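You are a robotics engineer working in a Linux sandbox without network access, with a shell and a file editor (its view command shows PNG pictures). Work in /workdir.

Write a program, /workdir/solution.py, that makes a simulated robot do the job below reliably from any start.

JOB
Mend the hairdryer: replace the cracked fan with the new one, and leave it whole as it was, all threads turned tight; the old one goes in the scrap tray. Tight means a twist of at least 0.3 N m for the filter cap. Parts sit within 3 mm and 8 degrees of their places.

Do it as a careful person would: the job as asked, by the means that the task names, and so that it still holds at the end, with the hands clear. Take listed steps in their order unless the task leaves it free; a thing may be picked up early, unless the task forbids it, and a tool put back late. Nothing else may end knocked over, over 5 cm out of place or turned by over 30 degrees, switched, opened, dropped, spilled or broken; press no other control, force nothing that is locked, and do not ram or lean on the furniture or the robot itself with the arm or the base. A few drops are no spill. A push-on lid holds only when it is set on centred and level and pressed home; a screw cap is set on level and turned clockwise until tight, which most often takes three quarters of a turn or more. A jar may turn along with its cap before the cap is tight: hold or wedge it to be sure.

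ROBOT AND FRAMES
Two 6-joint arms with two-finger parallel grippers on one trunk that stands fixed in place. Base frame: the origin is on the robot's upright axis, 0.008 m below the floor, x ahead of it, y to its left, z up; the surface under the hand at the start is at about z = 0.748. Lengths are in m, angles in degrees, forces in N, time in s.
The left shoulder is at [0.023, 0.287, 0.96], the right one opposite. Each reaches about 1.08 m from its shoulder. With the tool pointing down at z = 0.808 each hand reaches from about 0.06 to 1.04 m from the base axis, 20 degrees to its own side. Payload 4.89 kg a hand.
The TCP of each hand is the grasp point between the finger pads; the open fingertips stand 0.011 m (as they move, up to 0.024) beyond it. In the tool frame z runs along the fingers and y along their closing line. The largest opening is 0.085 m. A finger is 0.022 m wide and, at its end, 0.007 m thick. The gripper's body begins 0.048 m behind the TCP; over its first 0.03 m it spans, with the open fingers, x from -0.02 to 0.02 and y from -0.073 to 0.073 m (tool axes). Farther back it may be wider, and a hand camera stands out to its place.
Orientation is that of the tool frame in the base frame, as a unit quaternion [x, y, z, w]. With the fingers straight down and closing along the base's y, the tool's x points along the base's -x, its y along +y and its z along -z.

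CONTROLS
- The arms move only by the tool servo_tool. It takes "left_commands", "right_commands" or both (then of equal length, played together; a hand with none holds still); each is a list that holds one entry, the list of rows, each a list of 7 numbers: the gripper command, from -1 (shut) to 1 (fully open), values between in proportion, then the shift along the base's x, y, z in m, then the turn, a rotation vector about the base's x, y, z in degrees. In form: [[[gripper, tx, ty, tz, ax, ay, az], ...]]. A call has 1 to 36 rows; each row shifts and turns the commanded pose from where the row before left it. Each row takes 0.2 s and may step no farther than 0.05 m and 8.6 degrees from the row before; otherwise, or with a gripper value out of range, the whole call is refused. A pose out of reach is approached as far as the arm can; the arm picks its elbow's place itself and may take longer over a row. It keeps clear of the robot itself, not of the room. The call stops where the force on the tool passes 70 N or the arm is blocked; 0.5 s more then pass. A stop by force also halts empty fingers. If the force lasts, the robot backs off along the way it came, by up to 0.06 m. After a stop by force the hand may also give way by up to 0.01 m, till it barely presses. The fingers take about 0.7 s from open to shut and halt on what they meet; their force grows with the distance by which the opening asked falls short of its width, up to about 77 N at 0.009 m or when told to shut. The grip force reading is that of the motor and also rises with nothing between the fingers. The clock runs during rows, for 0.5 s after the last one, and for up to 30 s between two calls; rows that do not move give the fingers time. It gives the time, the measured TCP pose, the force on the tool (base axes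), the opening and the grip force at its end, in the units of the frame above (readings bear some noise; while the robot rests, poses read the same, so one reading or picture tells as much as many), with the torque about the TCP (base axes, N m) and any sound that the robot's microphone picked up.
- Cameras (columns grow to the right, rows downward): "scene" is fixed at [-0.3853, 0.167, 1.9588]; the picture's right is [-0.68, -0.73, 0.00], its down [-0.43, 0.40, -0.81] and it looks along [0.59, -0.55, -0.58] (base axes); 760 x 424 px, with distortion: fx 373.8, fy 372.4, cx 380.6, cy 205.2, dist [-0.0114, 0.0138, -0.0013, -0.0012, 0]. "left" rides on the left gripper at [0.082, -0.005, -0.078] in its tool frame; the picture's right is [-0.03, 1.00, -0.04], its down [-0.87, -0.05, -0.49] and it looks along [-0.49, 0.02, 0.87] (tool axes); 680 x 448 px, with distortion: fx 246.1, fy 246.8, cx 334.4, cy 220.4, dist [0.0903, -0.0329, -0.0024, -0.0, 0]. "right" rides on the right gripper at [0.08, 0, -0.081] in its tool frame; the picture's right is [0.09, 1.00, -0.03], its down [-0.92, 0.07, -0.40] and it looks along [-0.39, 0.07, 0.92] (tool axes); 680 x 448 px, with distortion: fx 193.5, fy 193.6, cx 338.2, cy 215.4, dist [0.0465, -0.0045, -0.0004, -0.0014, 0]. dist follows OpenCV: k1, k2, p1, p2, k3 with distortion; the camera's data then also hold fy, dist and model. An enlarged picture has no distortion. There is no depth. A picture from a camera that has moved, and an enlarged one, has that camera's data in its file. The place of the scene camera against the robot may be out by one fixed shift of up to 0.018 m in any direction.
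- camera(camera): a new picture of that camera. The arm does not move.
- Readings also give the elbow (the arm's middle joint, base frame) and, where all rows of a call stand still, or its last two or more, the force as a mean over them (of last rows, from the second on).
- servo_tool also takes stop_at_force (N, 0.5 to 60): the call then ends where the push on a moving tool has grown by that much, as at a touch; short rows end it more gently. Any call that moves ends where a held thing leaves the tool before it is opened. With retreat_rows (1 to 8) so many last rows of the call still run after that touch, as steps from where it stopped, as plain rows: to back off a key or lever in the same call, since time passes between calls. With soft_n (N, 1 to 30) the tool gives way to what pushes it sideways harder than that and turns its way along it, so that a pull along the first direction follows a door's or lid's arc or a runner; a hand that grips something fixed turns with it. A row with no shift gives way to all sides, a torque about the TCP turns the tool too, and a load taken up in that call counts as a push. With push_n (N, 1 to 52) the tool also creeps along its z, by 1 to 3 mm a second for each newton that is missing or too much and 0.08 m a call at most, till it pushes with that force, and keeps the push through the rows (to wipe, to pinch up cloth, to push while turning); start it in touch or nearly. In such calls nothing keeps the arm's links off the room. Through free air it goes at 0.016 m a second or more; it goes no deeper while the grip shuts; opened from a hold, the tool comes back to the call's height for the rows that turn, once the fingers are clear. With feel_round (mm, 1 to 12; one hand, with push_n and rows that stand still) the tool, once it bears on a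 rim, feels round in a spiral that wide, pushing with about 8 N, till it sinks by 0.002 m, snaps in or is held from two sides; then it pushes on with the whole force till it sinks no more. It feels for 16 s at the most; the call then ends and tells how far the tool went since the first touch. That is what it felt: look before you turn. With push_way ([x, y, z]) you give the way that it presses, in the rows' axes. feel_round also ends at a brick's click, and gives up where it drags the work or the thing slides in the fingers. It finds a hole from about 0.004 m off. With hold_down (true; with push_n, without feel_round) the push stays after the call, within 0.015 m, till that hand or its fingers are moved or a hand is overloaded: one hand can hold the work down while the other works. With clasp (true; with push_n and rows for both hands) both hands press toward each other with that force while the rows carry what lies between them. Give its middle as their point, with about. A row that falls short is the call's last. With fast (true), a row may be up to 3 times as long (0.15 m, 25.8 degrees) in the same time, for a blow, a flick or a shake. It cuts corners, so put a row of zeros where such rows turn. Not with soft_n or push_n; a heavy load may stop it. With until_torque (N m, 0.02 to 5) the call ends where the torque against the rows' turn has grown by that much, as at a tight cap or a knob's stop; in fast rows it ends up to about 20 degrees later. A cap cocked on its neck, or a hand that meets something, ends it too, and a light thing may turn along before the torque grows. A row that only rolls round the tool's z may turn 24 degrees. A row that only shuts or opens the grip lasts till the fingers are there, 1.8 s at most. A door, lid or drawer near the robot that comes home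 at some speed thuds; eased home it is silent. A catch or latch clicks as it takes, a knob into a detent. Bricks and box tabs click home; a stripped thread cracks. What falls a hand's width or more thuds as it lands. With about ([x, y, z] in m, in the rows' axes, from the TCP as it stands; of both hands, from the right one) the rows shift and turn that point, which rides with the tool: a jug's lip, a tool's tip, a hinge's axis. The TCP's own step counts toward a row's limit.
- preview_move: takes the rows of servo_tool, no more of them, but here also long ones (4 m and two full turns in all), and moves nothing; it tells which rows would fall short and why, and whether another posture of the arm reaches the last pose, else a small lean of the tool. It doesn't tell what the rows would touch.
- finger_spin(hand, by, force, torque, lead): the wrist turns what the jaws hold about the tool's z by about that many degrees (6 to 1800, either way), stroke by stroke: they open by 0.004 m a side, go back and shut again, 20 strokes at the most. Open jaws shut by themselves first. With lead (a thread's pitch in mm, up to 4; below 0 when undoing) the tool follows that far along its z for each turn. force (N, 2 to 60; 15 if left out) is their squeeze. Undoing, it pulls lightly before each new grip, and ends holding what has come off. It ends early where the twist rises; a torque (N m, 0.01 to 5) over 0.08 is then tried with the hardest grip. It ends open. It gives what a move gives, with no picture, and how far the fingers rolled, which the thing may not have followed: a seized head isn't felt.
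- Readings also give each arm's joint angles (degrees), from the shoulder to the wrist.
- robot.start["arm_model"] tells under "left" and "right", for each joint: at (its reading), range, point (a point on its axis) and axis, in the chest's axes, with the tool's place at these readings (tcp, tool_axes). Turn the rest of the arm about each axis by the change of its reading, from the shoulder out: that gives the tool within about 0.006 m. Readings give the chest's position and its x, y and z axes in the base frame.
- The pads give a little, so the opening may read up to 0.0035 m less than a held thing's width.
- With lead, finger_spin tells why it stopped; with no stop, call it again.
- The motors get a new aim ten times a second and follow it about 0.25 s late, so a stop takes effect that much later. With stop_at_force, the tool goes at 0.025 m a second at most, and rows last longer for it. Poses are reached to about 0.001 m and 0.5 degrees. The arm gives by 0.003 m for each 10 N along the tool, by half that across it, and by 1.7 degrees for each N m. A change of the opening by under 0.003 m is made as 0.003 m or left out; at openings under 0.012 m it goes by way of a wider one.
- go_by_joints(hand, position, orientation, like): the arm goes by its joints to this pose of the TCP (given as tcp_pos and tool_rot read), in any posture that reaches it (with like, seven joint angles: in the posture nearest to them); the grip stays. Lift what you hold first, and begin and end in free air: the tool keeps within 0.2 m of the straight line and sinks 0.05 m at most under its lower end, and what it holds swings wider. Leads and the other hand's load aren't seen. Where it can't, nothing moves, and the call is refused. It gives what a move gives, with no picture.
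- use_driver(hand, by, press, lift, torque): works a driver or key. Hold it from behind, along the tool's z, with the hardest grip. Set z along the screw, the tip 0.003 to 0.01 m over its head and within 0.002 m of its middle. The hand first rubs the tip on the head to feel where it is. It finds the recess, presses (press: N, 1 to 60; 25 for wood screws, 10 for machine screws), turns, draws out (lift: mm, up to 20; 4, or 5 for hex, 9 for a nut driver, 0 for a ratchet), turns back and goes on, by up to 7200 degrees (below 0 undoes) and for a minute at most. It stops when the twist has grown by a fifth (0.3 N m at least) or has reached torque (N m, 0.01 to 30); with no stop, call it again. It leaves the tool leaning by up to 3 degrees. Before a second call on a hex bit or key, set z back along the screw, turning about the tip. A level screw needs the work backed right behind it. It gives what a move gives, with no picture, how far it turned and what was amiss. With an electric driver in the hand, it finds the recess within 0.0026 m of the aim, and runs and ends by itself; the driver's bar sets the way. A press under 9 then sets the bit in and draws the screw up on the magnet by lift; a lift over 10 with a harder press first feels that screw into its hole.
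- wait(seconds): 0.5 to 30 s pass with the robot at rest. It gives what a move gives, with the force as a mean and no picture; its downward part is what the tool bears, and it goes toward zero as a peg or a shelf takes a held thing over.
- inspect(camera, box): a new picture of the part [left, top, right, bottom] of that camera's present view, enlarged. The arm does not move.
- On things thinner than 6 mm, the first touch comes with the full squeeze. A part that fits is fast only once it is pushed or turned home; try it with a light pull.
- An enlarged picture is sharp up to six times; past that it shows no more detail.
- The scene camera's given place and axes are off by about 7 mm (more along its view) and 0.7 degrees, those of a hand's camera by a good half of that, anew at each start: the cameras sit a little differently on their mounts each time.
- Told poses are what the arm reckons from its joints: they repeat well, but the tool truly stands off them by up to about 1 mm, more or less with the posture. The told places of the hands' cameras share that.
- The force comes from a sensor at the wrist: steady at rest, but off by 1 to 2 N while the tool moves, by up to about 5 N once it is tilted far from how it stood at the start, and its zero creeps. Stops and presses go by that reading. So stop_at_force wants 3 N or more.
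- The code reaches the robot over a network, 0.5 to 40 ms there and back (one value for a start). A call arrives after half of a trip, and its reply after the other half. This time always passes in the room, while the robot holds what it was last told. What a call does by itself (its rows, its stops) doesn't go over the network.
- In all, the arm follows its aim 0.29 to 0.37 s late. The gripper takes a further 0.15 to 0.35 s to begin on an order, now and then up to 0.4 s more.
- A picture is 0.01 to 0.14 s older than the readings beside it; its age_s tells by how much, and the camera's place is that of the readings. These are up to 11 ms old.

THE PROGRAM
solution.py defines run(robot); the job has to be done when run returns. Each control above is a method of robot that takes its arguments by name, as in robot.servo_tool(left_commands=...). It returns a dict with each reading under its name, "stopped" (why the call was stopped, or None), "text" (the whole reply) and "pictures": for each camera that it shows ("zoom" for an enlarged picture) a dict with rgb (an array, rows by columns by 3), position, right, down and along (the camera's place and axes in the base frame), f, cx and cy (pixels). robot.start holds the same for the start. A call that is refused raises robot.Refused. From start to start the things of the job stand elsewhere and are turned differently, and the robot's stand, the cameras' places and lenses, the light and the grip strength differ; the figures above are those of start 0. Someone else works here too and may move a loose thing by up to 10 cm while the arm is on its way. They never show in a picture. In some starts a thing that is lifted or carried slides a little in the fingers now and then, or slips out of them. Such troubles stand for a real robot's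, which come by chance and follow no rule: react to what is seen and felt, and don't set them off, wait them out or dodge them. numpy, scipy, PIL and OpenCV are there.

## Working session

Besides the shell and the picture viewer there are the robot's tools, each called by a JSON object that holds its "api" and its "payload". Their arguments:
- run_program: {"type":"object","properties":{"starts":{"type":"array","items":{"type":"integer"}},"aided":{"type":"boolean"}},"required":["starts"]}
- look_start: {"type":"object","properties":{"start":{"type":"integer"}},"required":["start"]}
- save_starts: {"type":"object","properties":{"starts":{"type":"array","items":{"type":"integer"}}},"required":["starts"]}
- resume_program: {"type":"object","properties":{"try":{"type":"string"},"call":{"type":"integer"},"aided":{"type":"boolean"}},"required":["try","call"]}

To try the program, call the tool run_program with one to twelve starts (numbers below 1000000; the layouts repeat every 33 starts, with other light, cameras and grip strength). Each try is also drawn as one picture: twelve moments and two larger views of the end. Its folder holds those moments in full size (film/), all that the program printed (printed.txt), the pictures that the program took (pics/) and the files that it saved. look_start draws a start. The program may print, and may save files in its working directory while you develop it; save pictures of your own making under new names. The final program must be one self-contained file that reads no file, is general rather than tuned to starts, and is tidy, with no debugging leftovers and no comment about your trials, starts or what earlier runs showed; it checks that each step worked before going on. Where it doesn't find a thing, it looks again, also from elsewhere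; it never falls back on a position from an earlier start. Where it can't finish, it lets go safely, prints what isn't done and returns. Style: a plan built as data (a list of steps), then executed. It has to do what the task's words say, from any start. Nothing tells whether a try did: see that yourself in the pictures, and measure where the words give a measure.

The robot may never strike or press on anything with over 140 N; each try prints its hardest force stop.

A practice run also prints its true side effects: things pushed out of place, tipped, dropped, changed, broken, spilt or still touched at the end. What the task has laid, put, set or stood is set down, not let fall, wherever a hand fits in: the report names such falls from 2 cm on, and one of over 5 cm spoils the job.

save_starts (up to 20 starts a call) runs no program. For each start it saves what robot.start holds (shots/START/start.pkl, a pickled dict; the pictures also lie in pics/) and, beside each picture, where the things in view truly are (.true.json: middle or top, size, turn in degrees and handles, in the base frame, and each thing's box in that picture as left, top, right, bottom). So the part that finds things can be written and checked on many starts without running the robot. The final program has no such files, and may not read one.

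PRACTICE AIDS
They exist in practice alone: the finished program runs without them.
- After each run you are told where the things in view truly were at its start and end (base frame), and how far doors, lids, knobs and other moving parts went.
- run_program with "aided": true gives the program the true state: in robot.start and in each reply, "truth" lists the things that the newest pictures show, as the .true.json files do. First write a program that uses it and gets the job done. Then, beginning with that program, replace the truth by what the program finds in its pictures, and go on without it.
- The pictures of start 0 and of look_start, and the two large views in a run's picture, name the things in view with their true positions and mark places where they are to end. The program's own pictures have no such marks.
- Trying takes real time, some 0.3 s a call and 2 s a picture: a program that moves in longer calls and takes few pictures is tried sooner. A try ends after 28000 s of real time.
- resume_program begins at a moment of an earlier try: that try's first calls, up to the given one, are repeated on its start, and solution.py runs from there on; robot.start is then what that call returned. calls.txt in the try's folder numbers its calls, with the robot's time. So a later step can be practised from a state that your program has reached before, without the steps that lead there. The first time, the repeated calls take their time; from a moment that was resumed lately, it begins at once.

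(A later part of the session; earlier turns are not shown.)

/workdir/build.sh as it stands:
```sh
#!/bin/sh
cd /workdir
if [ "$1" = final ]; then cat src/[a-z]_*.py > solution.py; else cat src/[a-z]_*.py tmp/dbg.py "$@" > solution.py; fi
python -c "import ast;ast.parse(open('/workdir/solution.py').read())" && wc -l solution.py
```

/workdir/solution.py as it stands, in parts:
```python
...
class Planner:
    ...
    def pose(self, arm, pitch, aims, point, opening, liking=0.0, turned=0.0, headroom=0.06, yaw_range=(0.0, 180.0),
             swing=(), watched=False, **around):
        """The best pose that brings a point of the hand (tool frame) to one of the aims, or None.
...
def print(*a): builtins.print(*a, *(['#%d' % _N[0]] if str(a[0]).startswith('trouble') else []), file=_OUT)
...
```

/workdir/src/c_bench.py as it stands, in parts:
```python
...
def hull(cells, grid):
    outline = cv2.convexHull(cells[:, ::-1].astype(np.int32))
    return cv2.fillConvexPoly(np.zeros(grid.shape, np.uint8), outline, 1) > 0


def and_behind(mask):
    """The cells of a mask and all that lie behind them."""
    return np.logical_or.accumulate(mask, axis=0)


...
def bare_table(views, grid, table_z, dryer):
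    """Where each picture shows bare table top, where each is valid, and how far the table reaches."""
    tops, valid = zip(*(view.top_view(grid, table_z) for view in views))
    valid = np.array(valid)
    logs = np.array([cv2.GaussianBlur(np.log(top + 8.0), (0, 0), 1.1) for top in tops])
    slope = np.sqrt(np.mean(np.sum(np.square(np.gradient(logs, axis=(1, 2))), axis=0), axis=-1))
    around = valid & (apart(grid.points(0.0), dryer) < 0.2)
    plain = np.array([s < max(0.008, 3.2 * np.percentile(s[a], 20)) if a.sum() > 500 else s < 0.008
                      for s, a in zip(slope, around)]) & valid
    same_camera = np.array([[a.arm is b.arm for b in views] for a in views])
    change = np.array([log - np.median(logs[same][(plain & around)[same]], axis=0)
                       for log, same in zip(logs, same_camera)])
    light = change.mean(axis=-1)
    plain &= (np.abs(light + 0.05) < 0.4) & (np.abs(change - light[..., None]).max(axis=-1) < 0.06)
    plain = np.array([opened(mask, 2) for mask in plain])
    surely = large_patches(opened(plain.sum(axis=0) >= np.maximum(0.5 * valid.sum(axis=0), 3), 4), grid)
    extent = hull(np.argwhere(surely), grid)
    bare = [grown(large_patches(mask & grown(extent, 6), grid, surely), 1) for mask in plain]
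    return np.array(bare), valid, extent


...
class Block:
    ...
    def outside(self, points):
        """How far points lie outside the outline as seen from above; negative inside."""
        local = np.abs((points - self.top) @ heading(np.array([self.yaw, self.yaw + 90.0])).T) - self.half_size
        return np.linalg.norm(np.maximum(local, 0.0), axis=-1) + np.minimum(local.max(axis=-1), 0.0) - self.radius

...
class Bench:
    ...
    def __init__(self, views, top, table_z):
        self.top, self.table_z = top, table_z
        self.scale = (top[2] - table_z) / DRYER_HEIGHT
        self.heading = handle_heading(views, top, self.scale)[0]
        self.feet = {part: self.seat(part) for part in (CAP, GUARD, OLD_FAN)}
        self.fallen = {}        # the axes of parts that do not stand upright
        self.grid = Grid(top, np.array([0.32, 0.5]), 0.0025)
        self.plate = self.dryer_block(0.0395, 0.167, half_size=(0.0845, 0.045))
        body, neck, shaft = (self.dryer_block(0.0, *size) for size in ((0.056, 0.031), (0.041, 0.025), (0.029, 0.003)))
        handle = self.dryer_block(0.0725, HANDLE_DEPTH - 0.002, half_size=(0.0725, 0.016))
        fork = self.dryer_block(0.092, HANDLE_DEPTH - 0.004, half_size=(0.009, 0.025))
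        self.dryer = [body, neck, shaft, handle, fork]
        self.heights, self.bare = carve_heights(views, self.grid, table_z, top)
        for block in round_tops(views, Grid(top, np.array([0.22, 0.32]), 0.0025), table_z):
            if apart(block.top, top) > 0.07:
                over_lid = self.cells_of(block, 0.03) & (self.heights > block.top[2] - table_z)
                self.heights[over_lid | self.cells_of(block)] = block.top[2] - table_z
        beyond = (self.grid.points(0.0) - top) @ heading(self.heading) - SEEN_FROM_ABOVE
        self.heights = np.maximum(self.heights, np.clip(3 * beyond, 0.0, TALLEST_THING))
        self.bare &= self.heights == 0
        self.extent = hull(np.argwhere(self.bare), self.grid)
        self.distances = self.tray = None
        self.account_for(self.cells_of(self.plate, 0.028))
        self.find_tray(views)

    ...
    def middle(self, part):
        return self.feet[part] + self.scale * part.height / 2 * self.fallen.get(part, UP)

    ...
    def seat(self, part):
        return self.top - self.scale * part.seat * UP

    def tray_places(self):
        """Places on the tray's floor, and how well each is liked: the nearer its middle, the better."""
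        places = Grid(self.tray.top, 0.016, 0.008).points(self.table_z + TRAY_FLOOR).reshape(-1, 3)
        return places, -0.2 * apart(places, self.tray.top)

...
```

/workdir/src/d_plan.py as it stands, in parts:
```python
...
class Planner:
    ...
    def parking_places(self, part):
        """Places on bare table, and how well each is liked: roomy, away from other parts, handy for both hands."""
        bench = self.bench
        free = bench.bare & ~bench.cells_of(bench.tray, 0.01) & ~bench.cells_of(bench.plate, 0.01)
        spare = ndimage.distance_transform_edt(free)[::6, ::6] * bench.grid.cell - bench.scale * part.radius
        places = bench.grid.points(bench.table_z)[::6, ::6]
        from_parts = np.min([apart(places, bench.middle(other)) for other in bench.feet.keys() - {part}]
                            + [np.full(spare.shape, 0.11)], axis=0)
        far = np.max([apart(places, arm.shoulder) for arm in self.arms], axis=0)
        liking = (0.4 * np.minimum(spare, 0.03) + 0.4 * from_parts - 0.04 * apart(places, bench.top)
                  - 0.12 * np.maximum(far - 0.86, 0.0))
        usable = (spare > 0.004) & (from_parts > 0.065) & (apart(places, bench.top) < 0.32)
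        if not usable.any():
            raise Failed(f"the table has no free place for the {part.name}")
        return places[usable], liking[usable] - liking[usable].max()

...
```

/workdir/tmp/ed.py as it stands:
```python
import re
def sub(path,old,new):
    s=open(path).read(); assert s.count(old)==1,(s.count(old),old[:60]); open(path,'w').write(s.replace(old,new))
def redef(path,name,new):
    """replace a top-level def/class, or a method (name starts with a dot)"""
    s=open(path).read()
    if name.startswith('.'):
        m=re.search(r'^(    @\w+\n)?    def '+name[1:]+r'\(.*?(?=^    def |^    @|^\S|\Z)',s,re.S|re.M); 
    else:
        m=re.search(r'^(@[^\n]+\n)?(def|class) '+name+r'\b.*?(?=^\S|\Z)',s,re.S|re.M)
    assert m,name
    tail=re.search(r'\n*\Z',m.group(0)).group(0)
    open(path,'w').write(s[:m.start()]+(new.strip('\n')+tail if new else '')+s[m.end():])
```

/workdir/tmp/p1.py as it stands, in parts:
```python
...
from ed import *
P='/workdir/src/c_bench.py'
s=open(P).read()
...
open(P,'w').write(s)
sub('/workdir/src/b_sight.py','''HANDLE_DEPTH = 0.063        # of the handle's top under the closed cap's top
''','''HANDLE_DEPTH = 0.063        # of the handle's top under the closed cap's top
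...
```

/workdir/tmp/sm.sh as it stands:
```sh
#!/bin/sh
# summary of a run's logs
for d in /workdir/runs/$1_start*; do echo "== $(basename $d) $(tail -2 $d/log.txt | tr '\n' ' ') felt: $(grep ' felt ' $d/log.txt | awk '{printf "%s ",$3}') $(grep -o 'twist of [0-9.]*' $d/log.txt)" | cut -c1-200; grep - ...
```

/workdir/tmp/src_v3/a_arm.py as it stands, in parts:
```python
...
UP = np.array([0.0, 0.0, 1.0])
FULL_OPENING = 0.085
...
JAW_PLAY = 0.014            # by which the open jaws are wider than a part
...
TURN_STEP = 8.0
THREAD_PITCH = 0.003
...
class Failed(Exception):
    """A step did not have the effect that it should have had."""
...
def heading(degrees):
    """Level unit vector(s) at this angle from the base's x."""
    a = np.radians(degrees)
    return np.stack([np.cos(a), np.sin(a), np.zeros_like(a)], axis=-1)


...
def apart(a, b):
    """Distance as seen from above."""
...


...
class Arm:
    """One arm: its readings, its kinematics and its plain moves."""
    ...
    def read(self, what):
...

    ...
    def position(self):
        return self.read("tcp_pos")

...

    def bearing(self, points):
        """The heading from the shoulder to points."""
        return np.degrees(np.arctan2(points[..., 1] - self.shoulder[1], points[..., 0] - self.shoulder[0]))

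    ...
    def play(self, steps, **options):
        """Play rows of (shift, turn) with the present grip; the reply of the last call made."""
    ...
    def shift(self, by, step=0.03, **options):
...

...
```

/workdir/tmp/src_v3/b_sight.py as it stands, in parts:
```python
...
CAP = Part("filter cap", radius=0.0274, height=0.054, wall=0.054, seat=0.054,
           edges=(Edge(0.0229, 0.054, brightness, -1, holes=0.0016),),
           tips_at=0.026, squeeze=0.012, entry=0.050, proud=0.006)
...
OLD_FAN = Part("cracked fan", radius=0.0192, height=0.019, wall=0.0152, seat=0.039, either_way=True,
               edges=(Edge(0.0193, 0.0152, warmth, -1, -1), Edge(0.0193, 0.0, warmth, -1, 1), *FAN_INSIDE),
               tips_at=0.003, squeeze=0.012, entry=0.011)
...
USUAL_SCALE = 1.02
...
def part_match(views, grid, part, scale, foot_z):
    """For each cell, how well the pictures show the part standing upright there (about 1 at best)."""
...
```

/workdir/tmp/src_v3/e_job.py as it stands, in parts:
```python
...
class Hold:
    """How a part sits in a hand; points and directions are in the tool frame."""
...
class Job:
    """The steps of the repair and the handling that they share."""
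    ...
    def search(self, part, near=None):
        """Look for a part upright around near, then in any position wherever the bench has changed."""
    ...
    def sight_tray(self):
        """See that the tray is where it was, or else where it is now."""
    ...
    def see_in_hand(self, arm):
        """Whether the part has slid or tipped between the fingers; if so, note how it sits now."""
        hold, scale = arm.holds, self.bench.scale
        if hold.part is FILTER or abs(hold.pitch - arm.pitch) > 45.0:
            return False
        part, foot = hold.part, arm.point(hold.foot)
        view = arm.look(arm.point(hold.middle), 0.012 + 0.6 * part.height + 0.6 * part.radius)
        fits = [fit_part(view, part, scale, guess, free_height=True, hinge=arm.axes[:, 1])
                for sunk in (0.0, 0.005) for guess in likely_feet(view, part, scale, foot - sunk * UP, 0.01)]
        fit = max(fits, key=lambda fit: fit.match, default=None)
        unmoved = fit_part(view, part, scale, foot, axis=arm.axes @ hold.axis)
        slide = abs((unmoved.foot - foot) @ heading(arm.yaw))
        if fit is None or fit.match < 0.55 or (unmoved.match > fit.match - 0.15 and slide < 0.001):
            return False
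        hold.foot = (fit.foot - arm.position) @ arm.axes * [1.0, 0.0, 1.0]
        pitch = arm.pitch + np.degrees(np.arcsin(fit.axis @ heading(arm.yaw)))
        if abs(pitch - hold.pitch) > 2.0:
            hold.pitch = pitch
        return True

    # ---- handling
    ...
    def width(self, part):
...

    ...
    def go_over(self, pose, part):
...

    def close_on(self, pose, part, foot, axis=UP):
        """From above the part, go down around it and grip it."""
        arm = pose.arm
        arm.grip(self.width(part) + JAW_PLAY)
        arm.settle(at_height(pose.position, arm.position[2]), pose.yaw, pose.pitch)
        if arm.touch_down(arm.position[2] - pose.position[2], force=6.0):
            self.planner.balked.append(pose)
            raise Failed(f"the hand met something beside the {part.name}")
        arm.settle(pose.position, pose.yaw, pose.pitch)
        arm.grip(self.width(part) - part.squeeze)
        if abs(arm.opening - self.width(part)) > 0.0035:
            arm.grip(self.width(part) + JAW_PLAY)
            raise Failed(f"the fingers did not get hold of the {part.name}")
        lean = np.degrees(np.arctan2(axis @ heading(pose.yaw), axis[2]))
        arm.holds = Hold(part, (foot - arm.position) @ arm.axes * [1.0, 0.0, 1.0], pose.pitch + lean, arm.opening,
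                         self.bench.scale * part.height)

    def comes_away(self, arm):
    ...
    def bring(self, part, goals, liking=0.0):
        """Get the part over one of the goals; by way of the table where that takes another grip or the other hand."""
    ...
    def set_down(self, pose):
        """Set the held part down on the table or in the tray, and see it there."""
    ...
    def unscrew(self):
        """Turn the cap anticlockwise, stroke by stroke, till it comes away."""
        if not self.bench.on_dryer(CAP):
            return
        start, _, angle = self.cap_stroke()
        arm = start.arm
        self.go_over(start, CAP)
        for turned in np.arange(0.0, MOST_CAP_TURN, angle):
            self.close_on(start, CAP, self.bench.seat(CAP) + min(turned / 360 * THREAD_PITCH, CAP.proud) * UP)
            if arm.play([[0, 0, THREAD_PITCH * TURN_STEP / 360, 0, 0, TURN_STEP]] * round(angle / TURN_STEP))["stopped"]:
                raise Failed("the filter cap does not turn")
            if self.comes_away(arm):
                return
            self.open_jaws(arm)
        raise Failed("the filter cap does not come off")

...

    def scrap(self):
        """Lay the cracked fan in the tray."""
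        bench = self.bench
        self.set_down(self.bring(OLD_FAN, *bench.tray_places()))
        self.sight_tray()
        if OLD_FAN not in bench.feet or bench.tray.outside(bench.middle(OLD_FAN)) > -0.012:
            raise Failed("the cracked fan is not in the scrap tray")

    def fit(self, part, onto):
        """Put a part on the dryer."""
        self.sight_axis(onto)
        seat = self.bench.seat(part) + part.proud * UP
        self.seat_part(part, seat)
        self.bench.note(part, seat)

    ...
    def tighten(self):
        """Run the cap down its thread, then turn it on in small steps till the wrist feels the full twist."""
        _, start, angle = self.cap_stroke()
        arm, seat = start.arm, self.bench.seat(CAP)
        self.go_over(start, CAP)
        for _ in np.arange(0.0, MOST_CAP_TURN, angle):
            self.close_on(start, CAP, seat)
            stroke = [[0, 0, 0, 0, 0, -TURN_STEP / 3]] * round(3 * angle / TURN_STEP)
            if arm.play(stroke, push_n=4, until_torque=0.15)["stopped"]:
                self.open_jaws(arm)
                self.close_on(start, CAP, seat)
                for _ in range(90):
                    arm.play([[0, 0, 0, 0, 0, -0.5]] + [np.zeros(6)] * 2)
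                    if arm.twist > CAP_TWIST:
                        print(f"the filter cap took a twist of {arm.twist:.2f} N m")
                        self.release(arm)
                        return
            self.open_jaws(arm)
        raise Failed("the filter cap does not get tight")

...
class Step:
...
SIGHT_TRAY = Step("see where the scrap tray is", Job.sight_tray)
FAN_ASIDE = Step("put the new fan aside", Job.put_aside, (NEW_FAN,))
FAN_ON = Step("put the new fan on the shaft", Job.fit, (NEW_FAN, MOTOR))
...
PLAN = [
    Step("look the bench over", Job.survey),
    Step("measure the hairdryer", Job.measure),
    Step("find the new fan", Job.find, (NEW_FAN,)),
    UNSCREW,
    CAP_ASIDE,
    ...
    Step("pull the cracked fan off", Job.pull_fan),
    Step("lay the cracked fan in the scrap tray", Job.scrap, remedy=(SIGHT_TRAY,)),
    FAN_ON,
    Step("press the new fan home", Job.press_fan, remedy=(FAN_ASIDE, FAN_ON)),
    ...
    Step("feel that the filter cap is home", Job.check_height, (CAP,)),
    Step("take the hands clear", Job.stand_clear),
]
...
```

View /workdir/tmp/a.png

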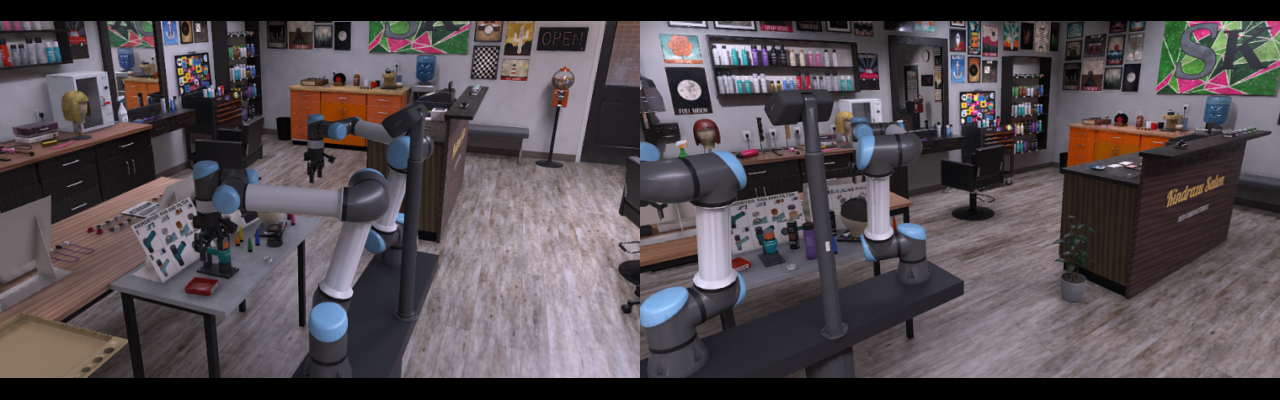

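```bash
cd /workdir && python - <<'E'
import sys; sys.path.insert(0,'tmp')
from ed import *
sub('src/e_job.py','''        hold.foot = (fit.foot - arm.position) @ arm.axes * [1.0, 0.0, 1.0]
        pitch = arm.pitch + np.degrees(np.arcsin(fit.axis @ heading(arm.yaw)))
        if abs(pitch - hold.pitch) > 2.0:
            hold.pitch = pitch
        return True
''','''        pitch = arm.pitch + np.degrees(np.arcsin(fit.axis @ heading(arm.yaw)))
        tipped = abs(pitch - hold.pitch) > 2.0
        arm.holds = replace(hold, foot=arm.between_jaws(fit.foot), pitch=pitch if tipped else hold.pitch)
        return tipped or np.linalg.norm(arm.holds.foot - hold.foot) > 0.0007
''')
sub('src/e_job.py','''        arm.holds = Hold(part, (foot - arm.position) @ arm.axes * [1.0, 0.0, 1.0], pose.pitch + lean, arm.opening,
                         self.bench.scale * part.height)
''','''        arm.holds = Hold(part, arm.between_jaws(foot), pose.pitch + lean, arm.opening, self.bench.scale * part.height)
''')
sub('src/a_arm.py','''    def bearing(self, points):''','''    def between_jaws(self, point):
        """A point in the tool frame, put midway between the jaws."""
        return (point - self.position) @ self.axes * [1.0, 0.0, 1.0]

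    def bearing(self, points):''')
E
./build.sh final; python - <<'E'
import ast,re,collections
s=open('/workdir/solution.py').read(); t=ast.parse(s)
words=collections.Counter(re.findall(r'\w+',s))
for n in ast.walk(t):
    names=[]
    if isinstance(n,(ast.FunctionDef,ast.ClassDef)): names=[n.name]
    if isinstance(n,ast.Name) and isinstance(n.ctx,ast.Store): names=[n.id]
    if isinstance(n,ast.Attribute) and isinstance(n.ctx,ast.Store): names=[n.attr]
    if isinstance(n,ast.alias): names=[n.asname or n.name]
    for k in names:
        if words[k]<2: print('unused',k)
    if isinstance(n,ast.FunctionDef):
        loads={x.id for x in ast.walk(n) if isinstance(x,ast.Name) and isinstance(x.ctx,ast.Load)}
        for k in {x.id for x in ast.walk(n) if isinstance(x,ast.Name) and isinstance(x.ctx,ast.Store)}|{a.arg for a in n.args.args}:
            if k not in loads and k!='_': print('unused local',n.name,k)
for i,l in enumerate(s.split('\n')):
    if len(l)>120: print(i+1,len(l),l)
E
```

```text
1718 solution.py
unused local carve_heights votes
unused local lower self
unused local open_jaws self
452 121     return fftconvolve(field, (ring / ring.sum() * np.exp(-1j * turns * np.angle(offsets))).astype(np.complex64), "same")
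641 121     score = np.stack([part_match(views, grid, CAP, USUAL_SCALE, z - USUAL_SCALE * CAP.height) for z in heights], axis=-1)
1343 122             poses.append(self.planner.pose(arm, pitch, middle, point, self.width(part) + JAW_PLAY, -0.028 * quarters_left,
1546 121             if arm.play([[0, 0, THREAD_PITCH * TURN_STEP / 360, 0, 0, TURN_STEP]] * round(angle / TURN_STEP))["stopped"]:
```

```bash
cd /workdir && python - <<'E'
import sys; sys.path.insert(0,'tmp')
from ed import *
f='src/b_sight.py'
sub(f,'''    return fftconvolve(field, (ring / ring.sum() * np.exp(-1j * turns * np.angle(offsets))).astype(np.complex64), "same")
''','''    kernel = ring / ring.sum() * np.exp(-1j * turns * np.angle(offsets))
    return fftconvolve(field, kernel.astype(np.complex64), "same")
''')
sub(f,'''np.stack([part_match(views, grid, CAP, USUAL_SCALE, z - USUAL_SCALE * CAP.height) for z in heights], axis=-1)''','''np.dstack([part_match(views, grid, CAP, USUAL_SCALE, z - USUAL_SCALE * CAP.height) for z in heights])''')
f='src/c_bench.py'
redef(f,'hull','''
def table_extent(bare):
    """The convex hull of the cells that show bare table."""
    if not bare.any():
        raise Failed("the table is not to be seen")
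    outline = cv2.convexHull(np.argwhere(bare)[:, ::-1].astype(np.int32))
    return cv2.fillConvexPoly(np.zeros(bare.shape, np.uint8), outline, 1) > 0
''')
sub(f,'hull(np.argwhere(surely), grid)','table_extent(surely)')
sub(f,'hull(np.argwhere(self.bare), self.grid)','table_extent(self.bare)')
f='src/e_job.py'
sub(f,'''            poses.append(self.planner.pose(arm, pitch, middle, point, self.width(part) + JAW_PLAY, -0.028 * quarters_left,
                                           yaw_range=(toward + 90.0 * (1 - way), stray),
''','''            poses.append(self.planner.pose(arm, pitch, middle, point, self.width(part) + JAW_PLAY,
                                           liking=-0.028 * quarters_left, yaw_range=(toward + 90.0 * (1 - way), stray),
''')
sub(f,'''        arm = start.arm
        self.go_over(start, CAP)
''','''        arm, stroke = start.arm, [[0, 0, THREAD_PITCH * TURN_STEP / 360, 0, 0, TURN_STEP]] * round(angle / TURN_STEP)
        self.go_over(start, CAP)
''')
sub(f,'''arm.play([[0, 0, THREAD_PITCH * TURN_STEP / 360, 0, 0, TURN_STEP]] * round(angle / TURN_STEP))["stopped"]''','''arm.play(stroke)["stopped"]''')
sub(f,'''            stroke = [[0, 0, 0, 0, 0, -TURN_STEP / 3]] * round(3 * angle / TURN_STEP)
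''','')
sub(f,'''        arm, seat = start.arm, self.bench.seat(CAP)
''','''        arm, seat = start.arm, self.bench.seat(CAP)
        stroke = [[0, 0, 0, 0, 0, -TURN_STEP / 3]] * round(3 * angle / TURN_STEP)
''')
redef(f,'.scrap','''
    def scrap(self):
        """Lay the cracked fan in the tray."""
        self.set_down(self.bring(OLD_FAN, *self.bench.tray_places()))

    def check_scrap(self):
        """See that the cracked fan lies in the tray."""
        bench = self.bench
        self.sight_tray()
        self.search(OLD_FAN, bench.feet.get(OLD_FAN))
        if bench.tray.outside(bench.middle(OLD_FAN)) > -0.012:
            raise Failed("the cracked fan is not in the scrap tray")
''')
sub(f,'''FAN_ASIDE = Step(''','''SCRAP = Step("lay the cracked fan in the scrap tray", Job.scrap, remedy=(SIGHT_TRAY,))
CHECK_SCRAP = Step("see that the cracked fan lies in the tray", Job.check_scrap, remedy=(SCRAP,))
FAN_ASIDE = Step(''')
sub(f,'''    Step("lay the cracked fan in the scrap tray", Job.scrap, remedy=(SIGHT_TRAY,)),
''','''    SCRAP,
    CHECK_SCRAP,
''')
sub(f,'''    Step("take the hands clear"''','''    CHECK_SCRAP,
    Step("take the hands clear"''')
E
./build.sh
```

```text
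1820 solution.py
```

{"api": "run_program", "payload": {"starts": [84,85,87,88,89,90,93,97,98,99,106,115], "aided": true}}

```text
start 84: the program ran to its end; ended at 1086 s after 702 calls; force stops 0; side effects: none; picture: runs/042_start84/film.png
truly, at the start (base frame, m): new fan middle [0.727, -0.095, 0.753], turned -53.0 degrees; filter cap middle [0.783, 0.078, 0.896], turned -90.0 degrees; scrap tray inside top [0.781, 0.26, 0.748], turned -71.0 degrees; blue hair spike middle [0.683, -0.284, 0.788], turned -61.0 degrees; green hair spike middle [0.734, -0.211, 0.783], turned -119.0 degrees; display head middle [0.759, -0.437, 0.849], turned -87.0 degrees; dry shampoo can middle [0.652, 0.057, 0.839], turned -128.0 degrees; orange hair spike middle [0.805, -0.17, 0.778], turned -65.0 degrees; yellow hair spike middle [0.834, -0.3, 0.79], turned -37.0 degrees
truly, at the end (base frame, m): filter cap middle [0.783, 0.079, 0.896], turned -62.0 degrees; cracked fan middle [0.79, 0.253, 0.757], turned -105.0 degrees; scrap tray inside top [0.781, 0.26, 0.748], turned -71.0 degrees; display head middle [0.759, -0.437, 0.849], turned -87.0 degrees

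start 85: the program ran to its end; ended at 1124 s after 762 calls; force stops 0; side effects: none; picture: runs/042_start85/film.png
truly, at the start (base frame, m): new fan middle [0.738, -0.153, 0.751], turned -122.0 degrees; filter cap middle [0.83, -0.044, 0.896], turned -94.0 degrees; scrap tray inside top [0.878, 0.121, 0.746], turned -99.0 degrees; hair color box middle [0.694, -0.338, 0.819], turned 172.0 degrees; green hair spike middle [0.753, -0.249, 0.785], turned -84.0 degrees; display head middle [0.802, -0.532, 0.857], turned -98.0 degrees; blue hair spike middle [0.802, -0.361, 0.79], turned -114.0 degrees; scalp massager middle [0.855, -0.176, 0.821], turned -176.0 degrees
truly, at the end (base frame, m): filter cap middle [0.83, -0.043, 0.896], turned -3.0 degrees; cracked fan middle [0.894, 0.119, 0.755], turned -83.0 degrees; scrap tray inside top [0.878, 0.121, 0.746], turned -99.0 degrees; hair color box middle [0.694, -0.338, 0.819], turned 172.0 degrees

start 87: the program ran to its end; ended at 1172 s after 784 calls; force stops 0; side effects: none; picture: runs/042_start87/film.png
truly, at the start (base frame, m): new fan middle [0.77, -0.22, 0.744], turned 147.0 degrees; filter cap middle [0.814, -0.002, 0.889], turned -84.0 degrees; scrap tray inside top [0.814, 0.15, 0.738], turned -93.0 degrees; neck duster middle [0.729, -0.397, 0.804], turned 154.0 degrees
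truly, at the end (base frame, m): filter cap middle [0.814, -0.001, 0.889], turned -29.0 degrees; cracked fan middle [0.814, 0.151, 0.748], turned -59.0 degrees; scrap tray inside top [0.814, 0.151, 0.738], turned -93.0 degrees; neck duster middle [0.729, -0.397, 0.804], turned 154.0 degrees

start 88: the program ran to its end; ended at 1048 s after 715 calls; force stops 0; side effects: none; picture: runs/042_start88/film.png
truly, at the start (base frame, m): new fan middle [0.653, -0.142, 0.74], turned -180.0 degrees; filter cap middle [0.757, 0.075, 0.885], turned -86.0 degrees; scrap tray inside top [0.774, 0.267, 0.735], turned -103.0 degrees; green hair spike middle [0.689, -0.205, 0.773], turned -53.0 degrees; blue hair spike middle [0.668, -0.263, 0.779], turned -118.0 degrees; yellow hair spike middle [0.778, -0.225, 0.781], turned -86.0 degrees; scrap tray middle [0.774, 0.267, 0.745], turned -103.0 degrees; cordless hairdryer middle [0.816, 0.079, 0.813], turned -86.0 degrees; orange hair spike middle [0.815, -0.159, 0.767], turned -50.0 degrees; display head middle [0.766, -0.421, 0.844], turned -46.0 degrees
truly, at the end (base frame, m): filter cap middle [0.758, 0.076, 0.885], turned 25.0 degrees; cracked fan middle [0.776, 0.261, 0.744], turned -121.0 degrees; scrap tray inside top [0.774, 0.267, 0.735], turned -103.0 degrees; display head middle [0.766, -0.421, 0.844], turned -46.0 degrees

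start 89: the program ran to its end; ended at 1156 s after 759 calls; force stops 0; side effects: none; picture: runs/042_start89/film.png
truly, at the start (base frame, m): new fan middle [0.739, 0.171, 0.758], turned 164.0 degrees; filter cap middle [0.837, 0.172, 0.898], turned -84.0 degrees; scrap tray inside top [0.834, 0.322, 0.752], turned -79.0 degrees
truly, at the end (base frame, m): filter cap middle [0.837, 0.172, 0.898], turned 16.0 degrees; cracked fan middle [0.833, 0.322, 0.761], turned -95.0 degrees; scrap tray inside top [0.834, 0.322, 0.752], turned -79.0 degrees

start 90: the program ran to its end; ended at 1225 s after 816 calls; force stops 0; side effects: none; picture: runs/042_start90/film.png
truly, at the start (base frame, m): new fan middle [0.908, -0.183, 0.745], turned 148.0 degrees; filter cap middle [0.81, -0.044, 0.889], turned -93.0 degrees; scrap tray inside top [0.861, 0.13, 0.739], turned -87.0 degrees; green hair spike middle [0.741, -0.259, 0.774], turned -123.0 degrees; dry shampoo can middle [0.69, 0.151, 0.83], turned -9.0 degrees; blue hair spike middle [0.778, -0.391, 0.779], turned -70.0 degrees; orange hair spike middle [0.791, -0.271, 0.768], turned -145.0 degrees; yellow hair spike middle [0.817, -0.358, 0.781], turned -107.0 degrees; display head middle [0.83, -0.524, 0.839], turned -72.0 degrees; cordless hairdryer middle [0.868, -0.048, 0.816], turned -93.0 degrees
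truly, at the end (base frame, m): filter cap middle [0.81, -0.044, 0.889], turned -60.0 degrees; cracked fan middle [0.861, 0.129, 0.748], turned -160.0 degrees; scrap tray inside top [0.861, 0.131, 0.739], turned -87.0 degrees

start 93: the program ran to its end; ended at 1118 s after 752 calls; force stops 0; side effects: none; picture: runs/042_start93/film.png
truly, at the start (base frame, m): new fan middle [0.704, -0.177, 0.748], turned -5.0 degrees; filter cap middle [0.804, -0.155, 0.894], turned -95.0 degrees; scrap tray inside top [0.824, 0.023, 0.742], turned -114.0 degrees; neck duster middle [0.684, -0.341, 0.808], turned -99.0 degrees; blue hair spike middle [0.715, -0.427, 0.787], turned -76.0 degrees; silver shampoo bottle middle [0.829, -0.294, 0.833], turned -30.0 degrees; display head middle [0.733, -0.623, 0.855], turned -95.0 degrees
truly, at the end (base frame, m): filter cap middle [0.804, -0.154, 0.894], turned 8.0 degrees; cracked fan middle [0.824, 0.022, 0.751], turned -71.0 degrees; scrap tray inside top [0.824, 0.023, 0.742], turned -114.0 degrees; neck duster middle [0.684, -0.341, 0.808], turned -99.0 degrees

start 97: the program ran to its end; ended at 1135 s after 750 calls; force stops 0; side effects: none; picture: runs/042_start97/film.png
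truly, at the start (base frame, m): new fan middle [0.808, -0.078, 0.749], turned 173.0 degrees; filter cap middle [0.814, 0.025, 0.895], turned -86.0 degrees; scrap tray inside top [0.829, 0.18, 0.744], turned -94.0 degrees; scrap tray middle [0.829, 0.18, 0.754], turned -94.0 degrees
truly, at the end (base frame, m): filter cap middle [0.815, 0.026, 0.895], turned -1.0 degrees; cracked fan middle [0.838, 0.184, 0.753], turned -63.0 degrees; scrap tray inside top [0.829, 0.18, 0.744], turned -94.0 degrees

start 98: the program ran to its end; ended at 1015 s after 704 calls; force stops 0; side effects: none; picture: runs/042_start98/film.png
truly, at the start (base frame, m): new fan middle [0.815, -0.078, 0.755], turned 1.0 degrees; filter cap middle [0.814, 0.037, 0.906], turned -87.0 degrees; scrap tray inside top [0.847, 0.197, 0.749], turned -71.0 degrees
truly, at the end (base frame, m): filter cap middle [0.815, 0.038, 0.906], turned -60.0 degrees; cracked fan middle [0.841, 0.196, 0.759], turned -63.0 degrees; scrap tray inside top [0.847, 0.197, 0.749], turned -71.0 degrees

start 99: the program ran to its end; ended at 2065 s after 1425 calls; force stops 0; side effects: dryer cap on the floor; picture: runs/042_start99/film.png
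truly, at the start (base frame, m): new fan middle [0.651, -0.27, 0.757], turned 85.0 degrees; filter cap middle [0.777, -0.088, 0.899], turned -89.0 degrees; scrap tray inside top [0.789, 0.074, 0.752], turned -81.0 degrees; pen pot middle [0.707, -0.447, 0.797], turned -142.0 degrees; scrap tray middle [0.789, 0.074, 0.762], turned -81.0 degrees; cordless hairdryer middle [0.834, -0.087, 0.828], turned -89.0 degrees
truly, at the end (base frame, m):

start 106: the program ran to its end; ended at 1023 s after 684 calls; force stops 0; side effects: none; picture: runs/042_start106/film.png
truly, at the start (base frame, m): new fan middle [0.735, -0.188, 0.748], turned 1.0 degrees; filter cap middle [0.779, -0.114, 0.888], turned -94.0 degrees; scrap tray inside top [0.817, 0.042, 0.742], turned -84.0 degrees; hair color box middle [0.646, -0.3, 0.816], turned -14.0 degrees; blue hair spike middle [0.677, -0.367, 0.786], turned -72.0 degrees; hair spray can middle [0.802, -0.286, 0.844], turned -176.0 degrees; green hair spike middle [0.734, -0.348, 0.781], turned -91.0 degrees; cordless hairdryer middle [0.835, -0.118, 0.818], turned -94.0 degrees
truly, at the end (base frame, m): filter cap middle [0.779, -0.113, 0.888], turned -90.0 degrees; cracked fan middle [0.817, 0.043, 0.752], turned 179.0 degrees; scrap tray inside top [0.817, 0.042, 0.742], turned -84.0 degrees; hair color box middle [0.646, -0.3, 0.816], turned -14.0 degrees; display head middle [0.713, -0.545, 0.85], turned -60.0 degrees; blue hair spike middle [0.677, -0.367, 0.786], turned -72.0 degrees

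start 115: the program ran to its end; ended at 1159 s after 782 calls; force stops 0; side effects: none; picture: runs/042_start115/film.png
truly, at the start (base frame, m): new fan middle [0.626, -0.05, 0.74], turned -34.0 degrees; filter cap middle [0.759, -0.034, 0.882], turned -93.0 degrees; scrap tray inside top [0.808, 0.126, 0.735], turned -74.0 degrees; silver shampoo bottle middle [0.675, -0.2, 0.826], turned 17.0 degrees; blue hair spike middle [0.646, -0.312, 0.78], turned -49.0 degrees; cordless hairdryer middle [0.816, -0.037, 0.811], turned -93.0 degrees
truly, at the end (base frame, m): filter cap middle [0.759, -0.034, 0.882], turned -20.0 degrees; cracked fan middle [0.799, 0.125, 0.744], turned -130.0 degrees; scrap tray inside top [0.808, 0.126, 0.735], turned -74.0 degrees; blue hair spike middle [0.646, -0.312, 0.78], turned -49.0 degrees; display head middle [0.765, -0.512, 0.848], turned -135.0 degrees; silver shampoo bottle middle [0.675, -0.2, 0.826], turned 17.0 degrees
```

```bash
cd /workdir; tmp/sm.sh 042 4 "MOVED|examine|trouble|Error|leant|thud" | cut -c1-130; grep -B14 -m1 "trouble" runs/042_start99/log.txt | cut -c1-190; grep -h "locate .* cracked fan 0.12" runs/042_*/log.txt | sed 's/.*vs truth//' | tr -s ' \n' ' '
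```

```text
== 042_start106 the hairdryer is mended calls 684 cpu 33  felt: -0.2 5.2 0.2 -0.1  twist of 0.77
== 042_start115 the hairdryer is mended calls 782 cpu 33  felt: -0.3 3.6 0.3 0.3  twist of 0.82
== 042_start84 the hairdryer is mended calls 702 cpu 35  felt: 2.7 4.5 0.2 -0.2  twist of 0.77
== 042_start85 the hairdryer is mended calls 762 cpu 34  felt: -3.0 -3.6 -0.1 0.1  twist of 0.80
 #406 MOVED new fan [0.738, -0.153, 0.751] -> [0.693, -0.086, 0.751] tilt 0
== 042_start87 the hairdryer is mended calls 784 cpu 37  felt: 1.8 0.4 0.1 0.1  twist of 0.81
== 042_start88 the hairdryer is mended calls 715 cpu 35  felt: 10.1 9.5 0.2 0.1  twist of 0.83
== 042_start89 the hairdryer is mended calls 759 cpu 38  felt: 3.3 8.8 0.1 -0.0  twist of 0.75
 #437 MOVED new fan [0.739, 0.171, 0.758] -> [0.742, 0.232, 0.758] tilt 0
 #438 MOVED new fan [0.742, 0.232, 0.758] -> [0.744, 0.266, 0.758] tilt 0
== 042_start90 the hairdryer is mended calls 816 cpu 38  felt: 1.0 1.8 0.4 -0.1  twist of 0.75
== 042_start93 the hairdryer is mended calls 752 cpu 33  felt: -5.7 -7.7 0.1 0.1  twist of 0.64
== 042_start97 the hairdryer is mended calls 750 cpu 34  felt: 0.4 -0.2 0.2 0.0  twist of 0.71
== 042_start98 the hairdryer is mended calls 704 cpu 35  felt: -5.1 -13.1 0.3 0.1  twist of 0.82
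== 042_start99 not done: take the hands clear calls 1425 cpu 127  felt: 10.2 14.0 0.4  
 #557 {} stopped in row 5 (right hand): the held thing left the tool; the comma {'heard': 'thud, thud'} [0.1, 0.1, -0.6] [-0.01, 0
trouble: the filter cap slipped out of the fingers #557
 #632 examine filter cap [ -6.4 120.8 -177.8] False 104
 #660 examine filter cap [-123.2 -168.8 -177.8] False 104
    #509 close fan guard w 45.6 of 45.9 38.2 [-0.2  0.1  0.4]
    #518 travel left [  0.   0. -43.] yaw -35 pitch 0 score 24.2
    #519 in hand fan guard  vs truth [ 0.5 -0.2 -0.7] 0
    #523 lower 0.1 [-0.5  0.4  0.7]
feel that guard and filter are seated
    #535 travel right [ 0.  0. -4.] yaw 25 pitch 0 score 24.2
    #539 felt 0.4
set the filter cap on its thread
    #544 travel right [  0.   0. -43.] yaw 25 pitch 0 score 44.2
    #546 locate right fan guard 0.01 vs guess [ 0.7 -0.8  0. ] vs truth [ 0.  -0.7 -0.8]
    #550 travel right [-110.8  -64.3 -177.8] yaw 24 pitch 0 score 28.6
    #551 locate right filter cap 0.025 vs guess [-0.   0.1  0. ] vs truth [-0.8 -0.  -0.6]
    #555 close filter cap w 54.4 of 54.7 63.0 [0.3 0.1 0.6]
      #557 {} stopped in row 5 (right hand): the held thing left the tool; the comma {'heard': 'thud, thud'} [0.1, 0.1, -0.6] [-0.01, 0.03, 0.0]
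trouble: the filter cap slipped out of the fingers #557
 [ 0.1 -0.3 0.6] [ 0.2 -0.4 0.6] [0.6 1.1 0. ] [0.3 1.2 0. ] [-0.4 -0.8 -0.1] [-0.5 -0.9 -0.1] [-0.2 0.1 -0.2] [-0.2 0.1 -0.2] [ 0.3 0.5 -0.2] [ 0.4 0.4 -0.2] [ 0.6 -0.7 -0.1] [ 0.7 -0.7 -0.1] [ 0.5 -0.8 -0.1] [0.4 0.1 0.2] [0.4 0. 0.2] [ 1.1 -0.3 0.2] [ 0.9 -0. 0.2] [-0.7 0.9 -0.3] [-0.8 0.6 -0.3] [-0.2 0.7 -0.8] [-0.5 0.5 -0.8] [ 0.1 1.4 -0.7] [-0. 1. -0.7] [-0.9 0.1 -0.6] 
```

```bash
cd /workdir && rm -rf tmp/src_v3 && cp -r src tmp/src_v3 && python - <<'E'
import sys; sys.path.insert(0,'tmp')
from ed import *
sub('src/d_plan.py','''        """Places on bare table, and how well each is liked: roomy, away from other parts, handy for both hands."""''',
'''        """Places on bare table, and how well each is liked: roomy, handy, away from other parts and from the edge."""''')
sub('src/d_plan.py','''        liking = (0.4 * np.minimum(spare, 0.03) + 0.4 * from_parts - 0.04 * apart(places, bench.top)
                  - 0.12 * np.maximum(far - 0.86, 0.0))
''','''        from_edge = ndimage.distance_transform_edt(and_behind(bench.extent))[::6, ::6] * bench.grid.cell
        liking = (0.4 * np.minimum(spare, 0.025) + 0.4 * from_parts + 0.2 * np.minimum(from_edge, 0.22)
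                  - 0.04 * apart(places, bench.top) - 0.06 * np.maximum(far - 0.86, 0.0))
''')
E
cat > tmp/e25.py <<'E'
PLAN[5:] = [PLAN[-1]]
_follow = Arm.follow; _D = []
def _f(arm, corners, *a, **k):
    if arm.holds and not _D and corners[-1][2] < arm.position[2] - 0.08:
        _D.append(1); arm.shift(-0.03 * UP); arm.holds = None
        builtins.print('test drop at', (arm.position - _JOB[0].bench.top) * 1e3)
        arm.asked_opening = FULL_OPENING; arm.play([[0, 0, 0, 0, 0, 4]] * 3)
        raise Failed('test drop')
    return _follow(arm, corners, *a, **k)
Arm.follow = _f
TRIES = 3
E
./build.sh tmp/e25.py
```

```text
1832 solution.py
```

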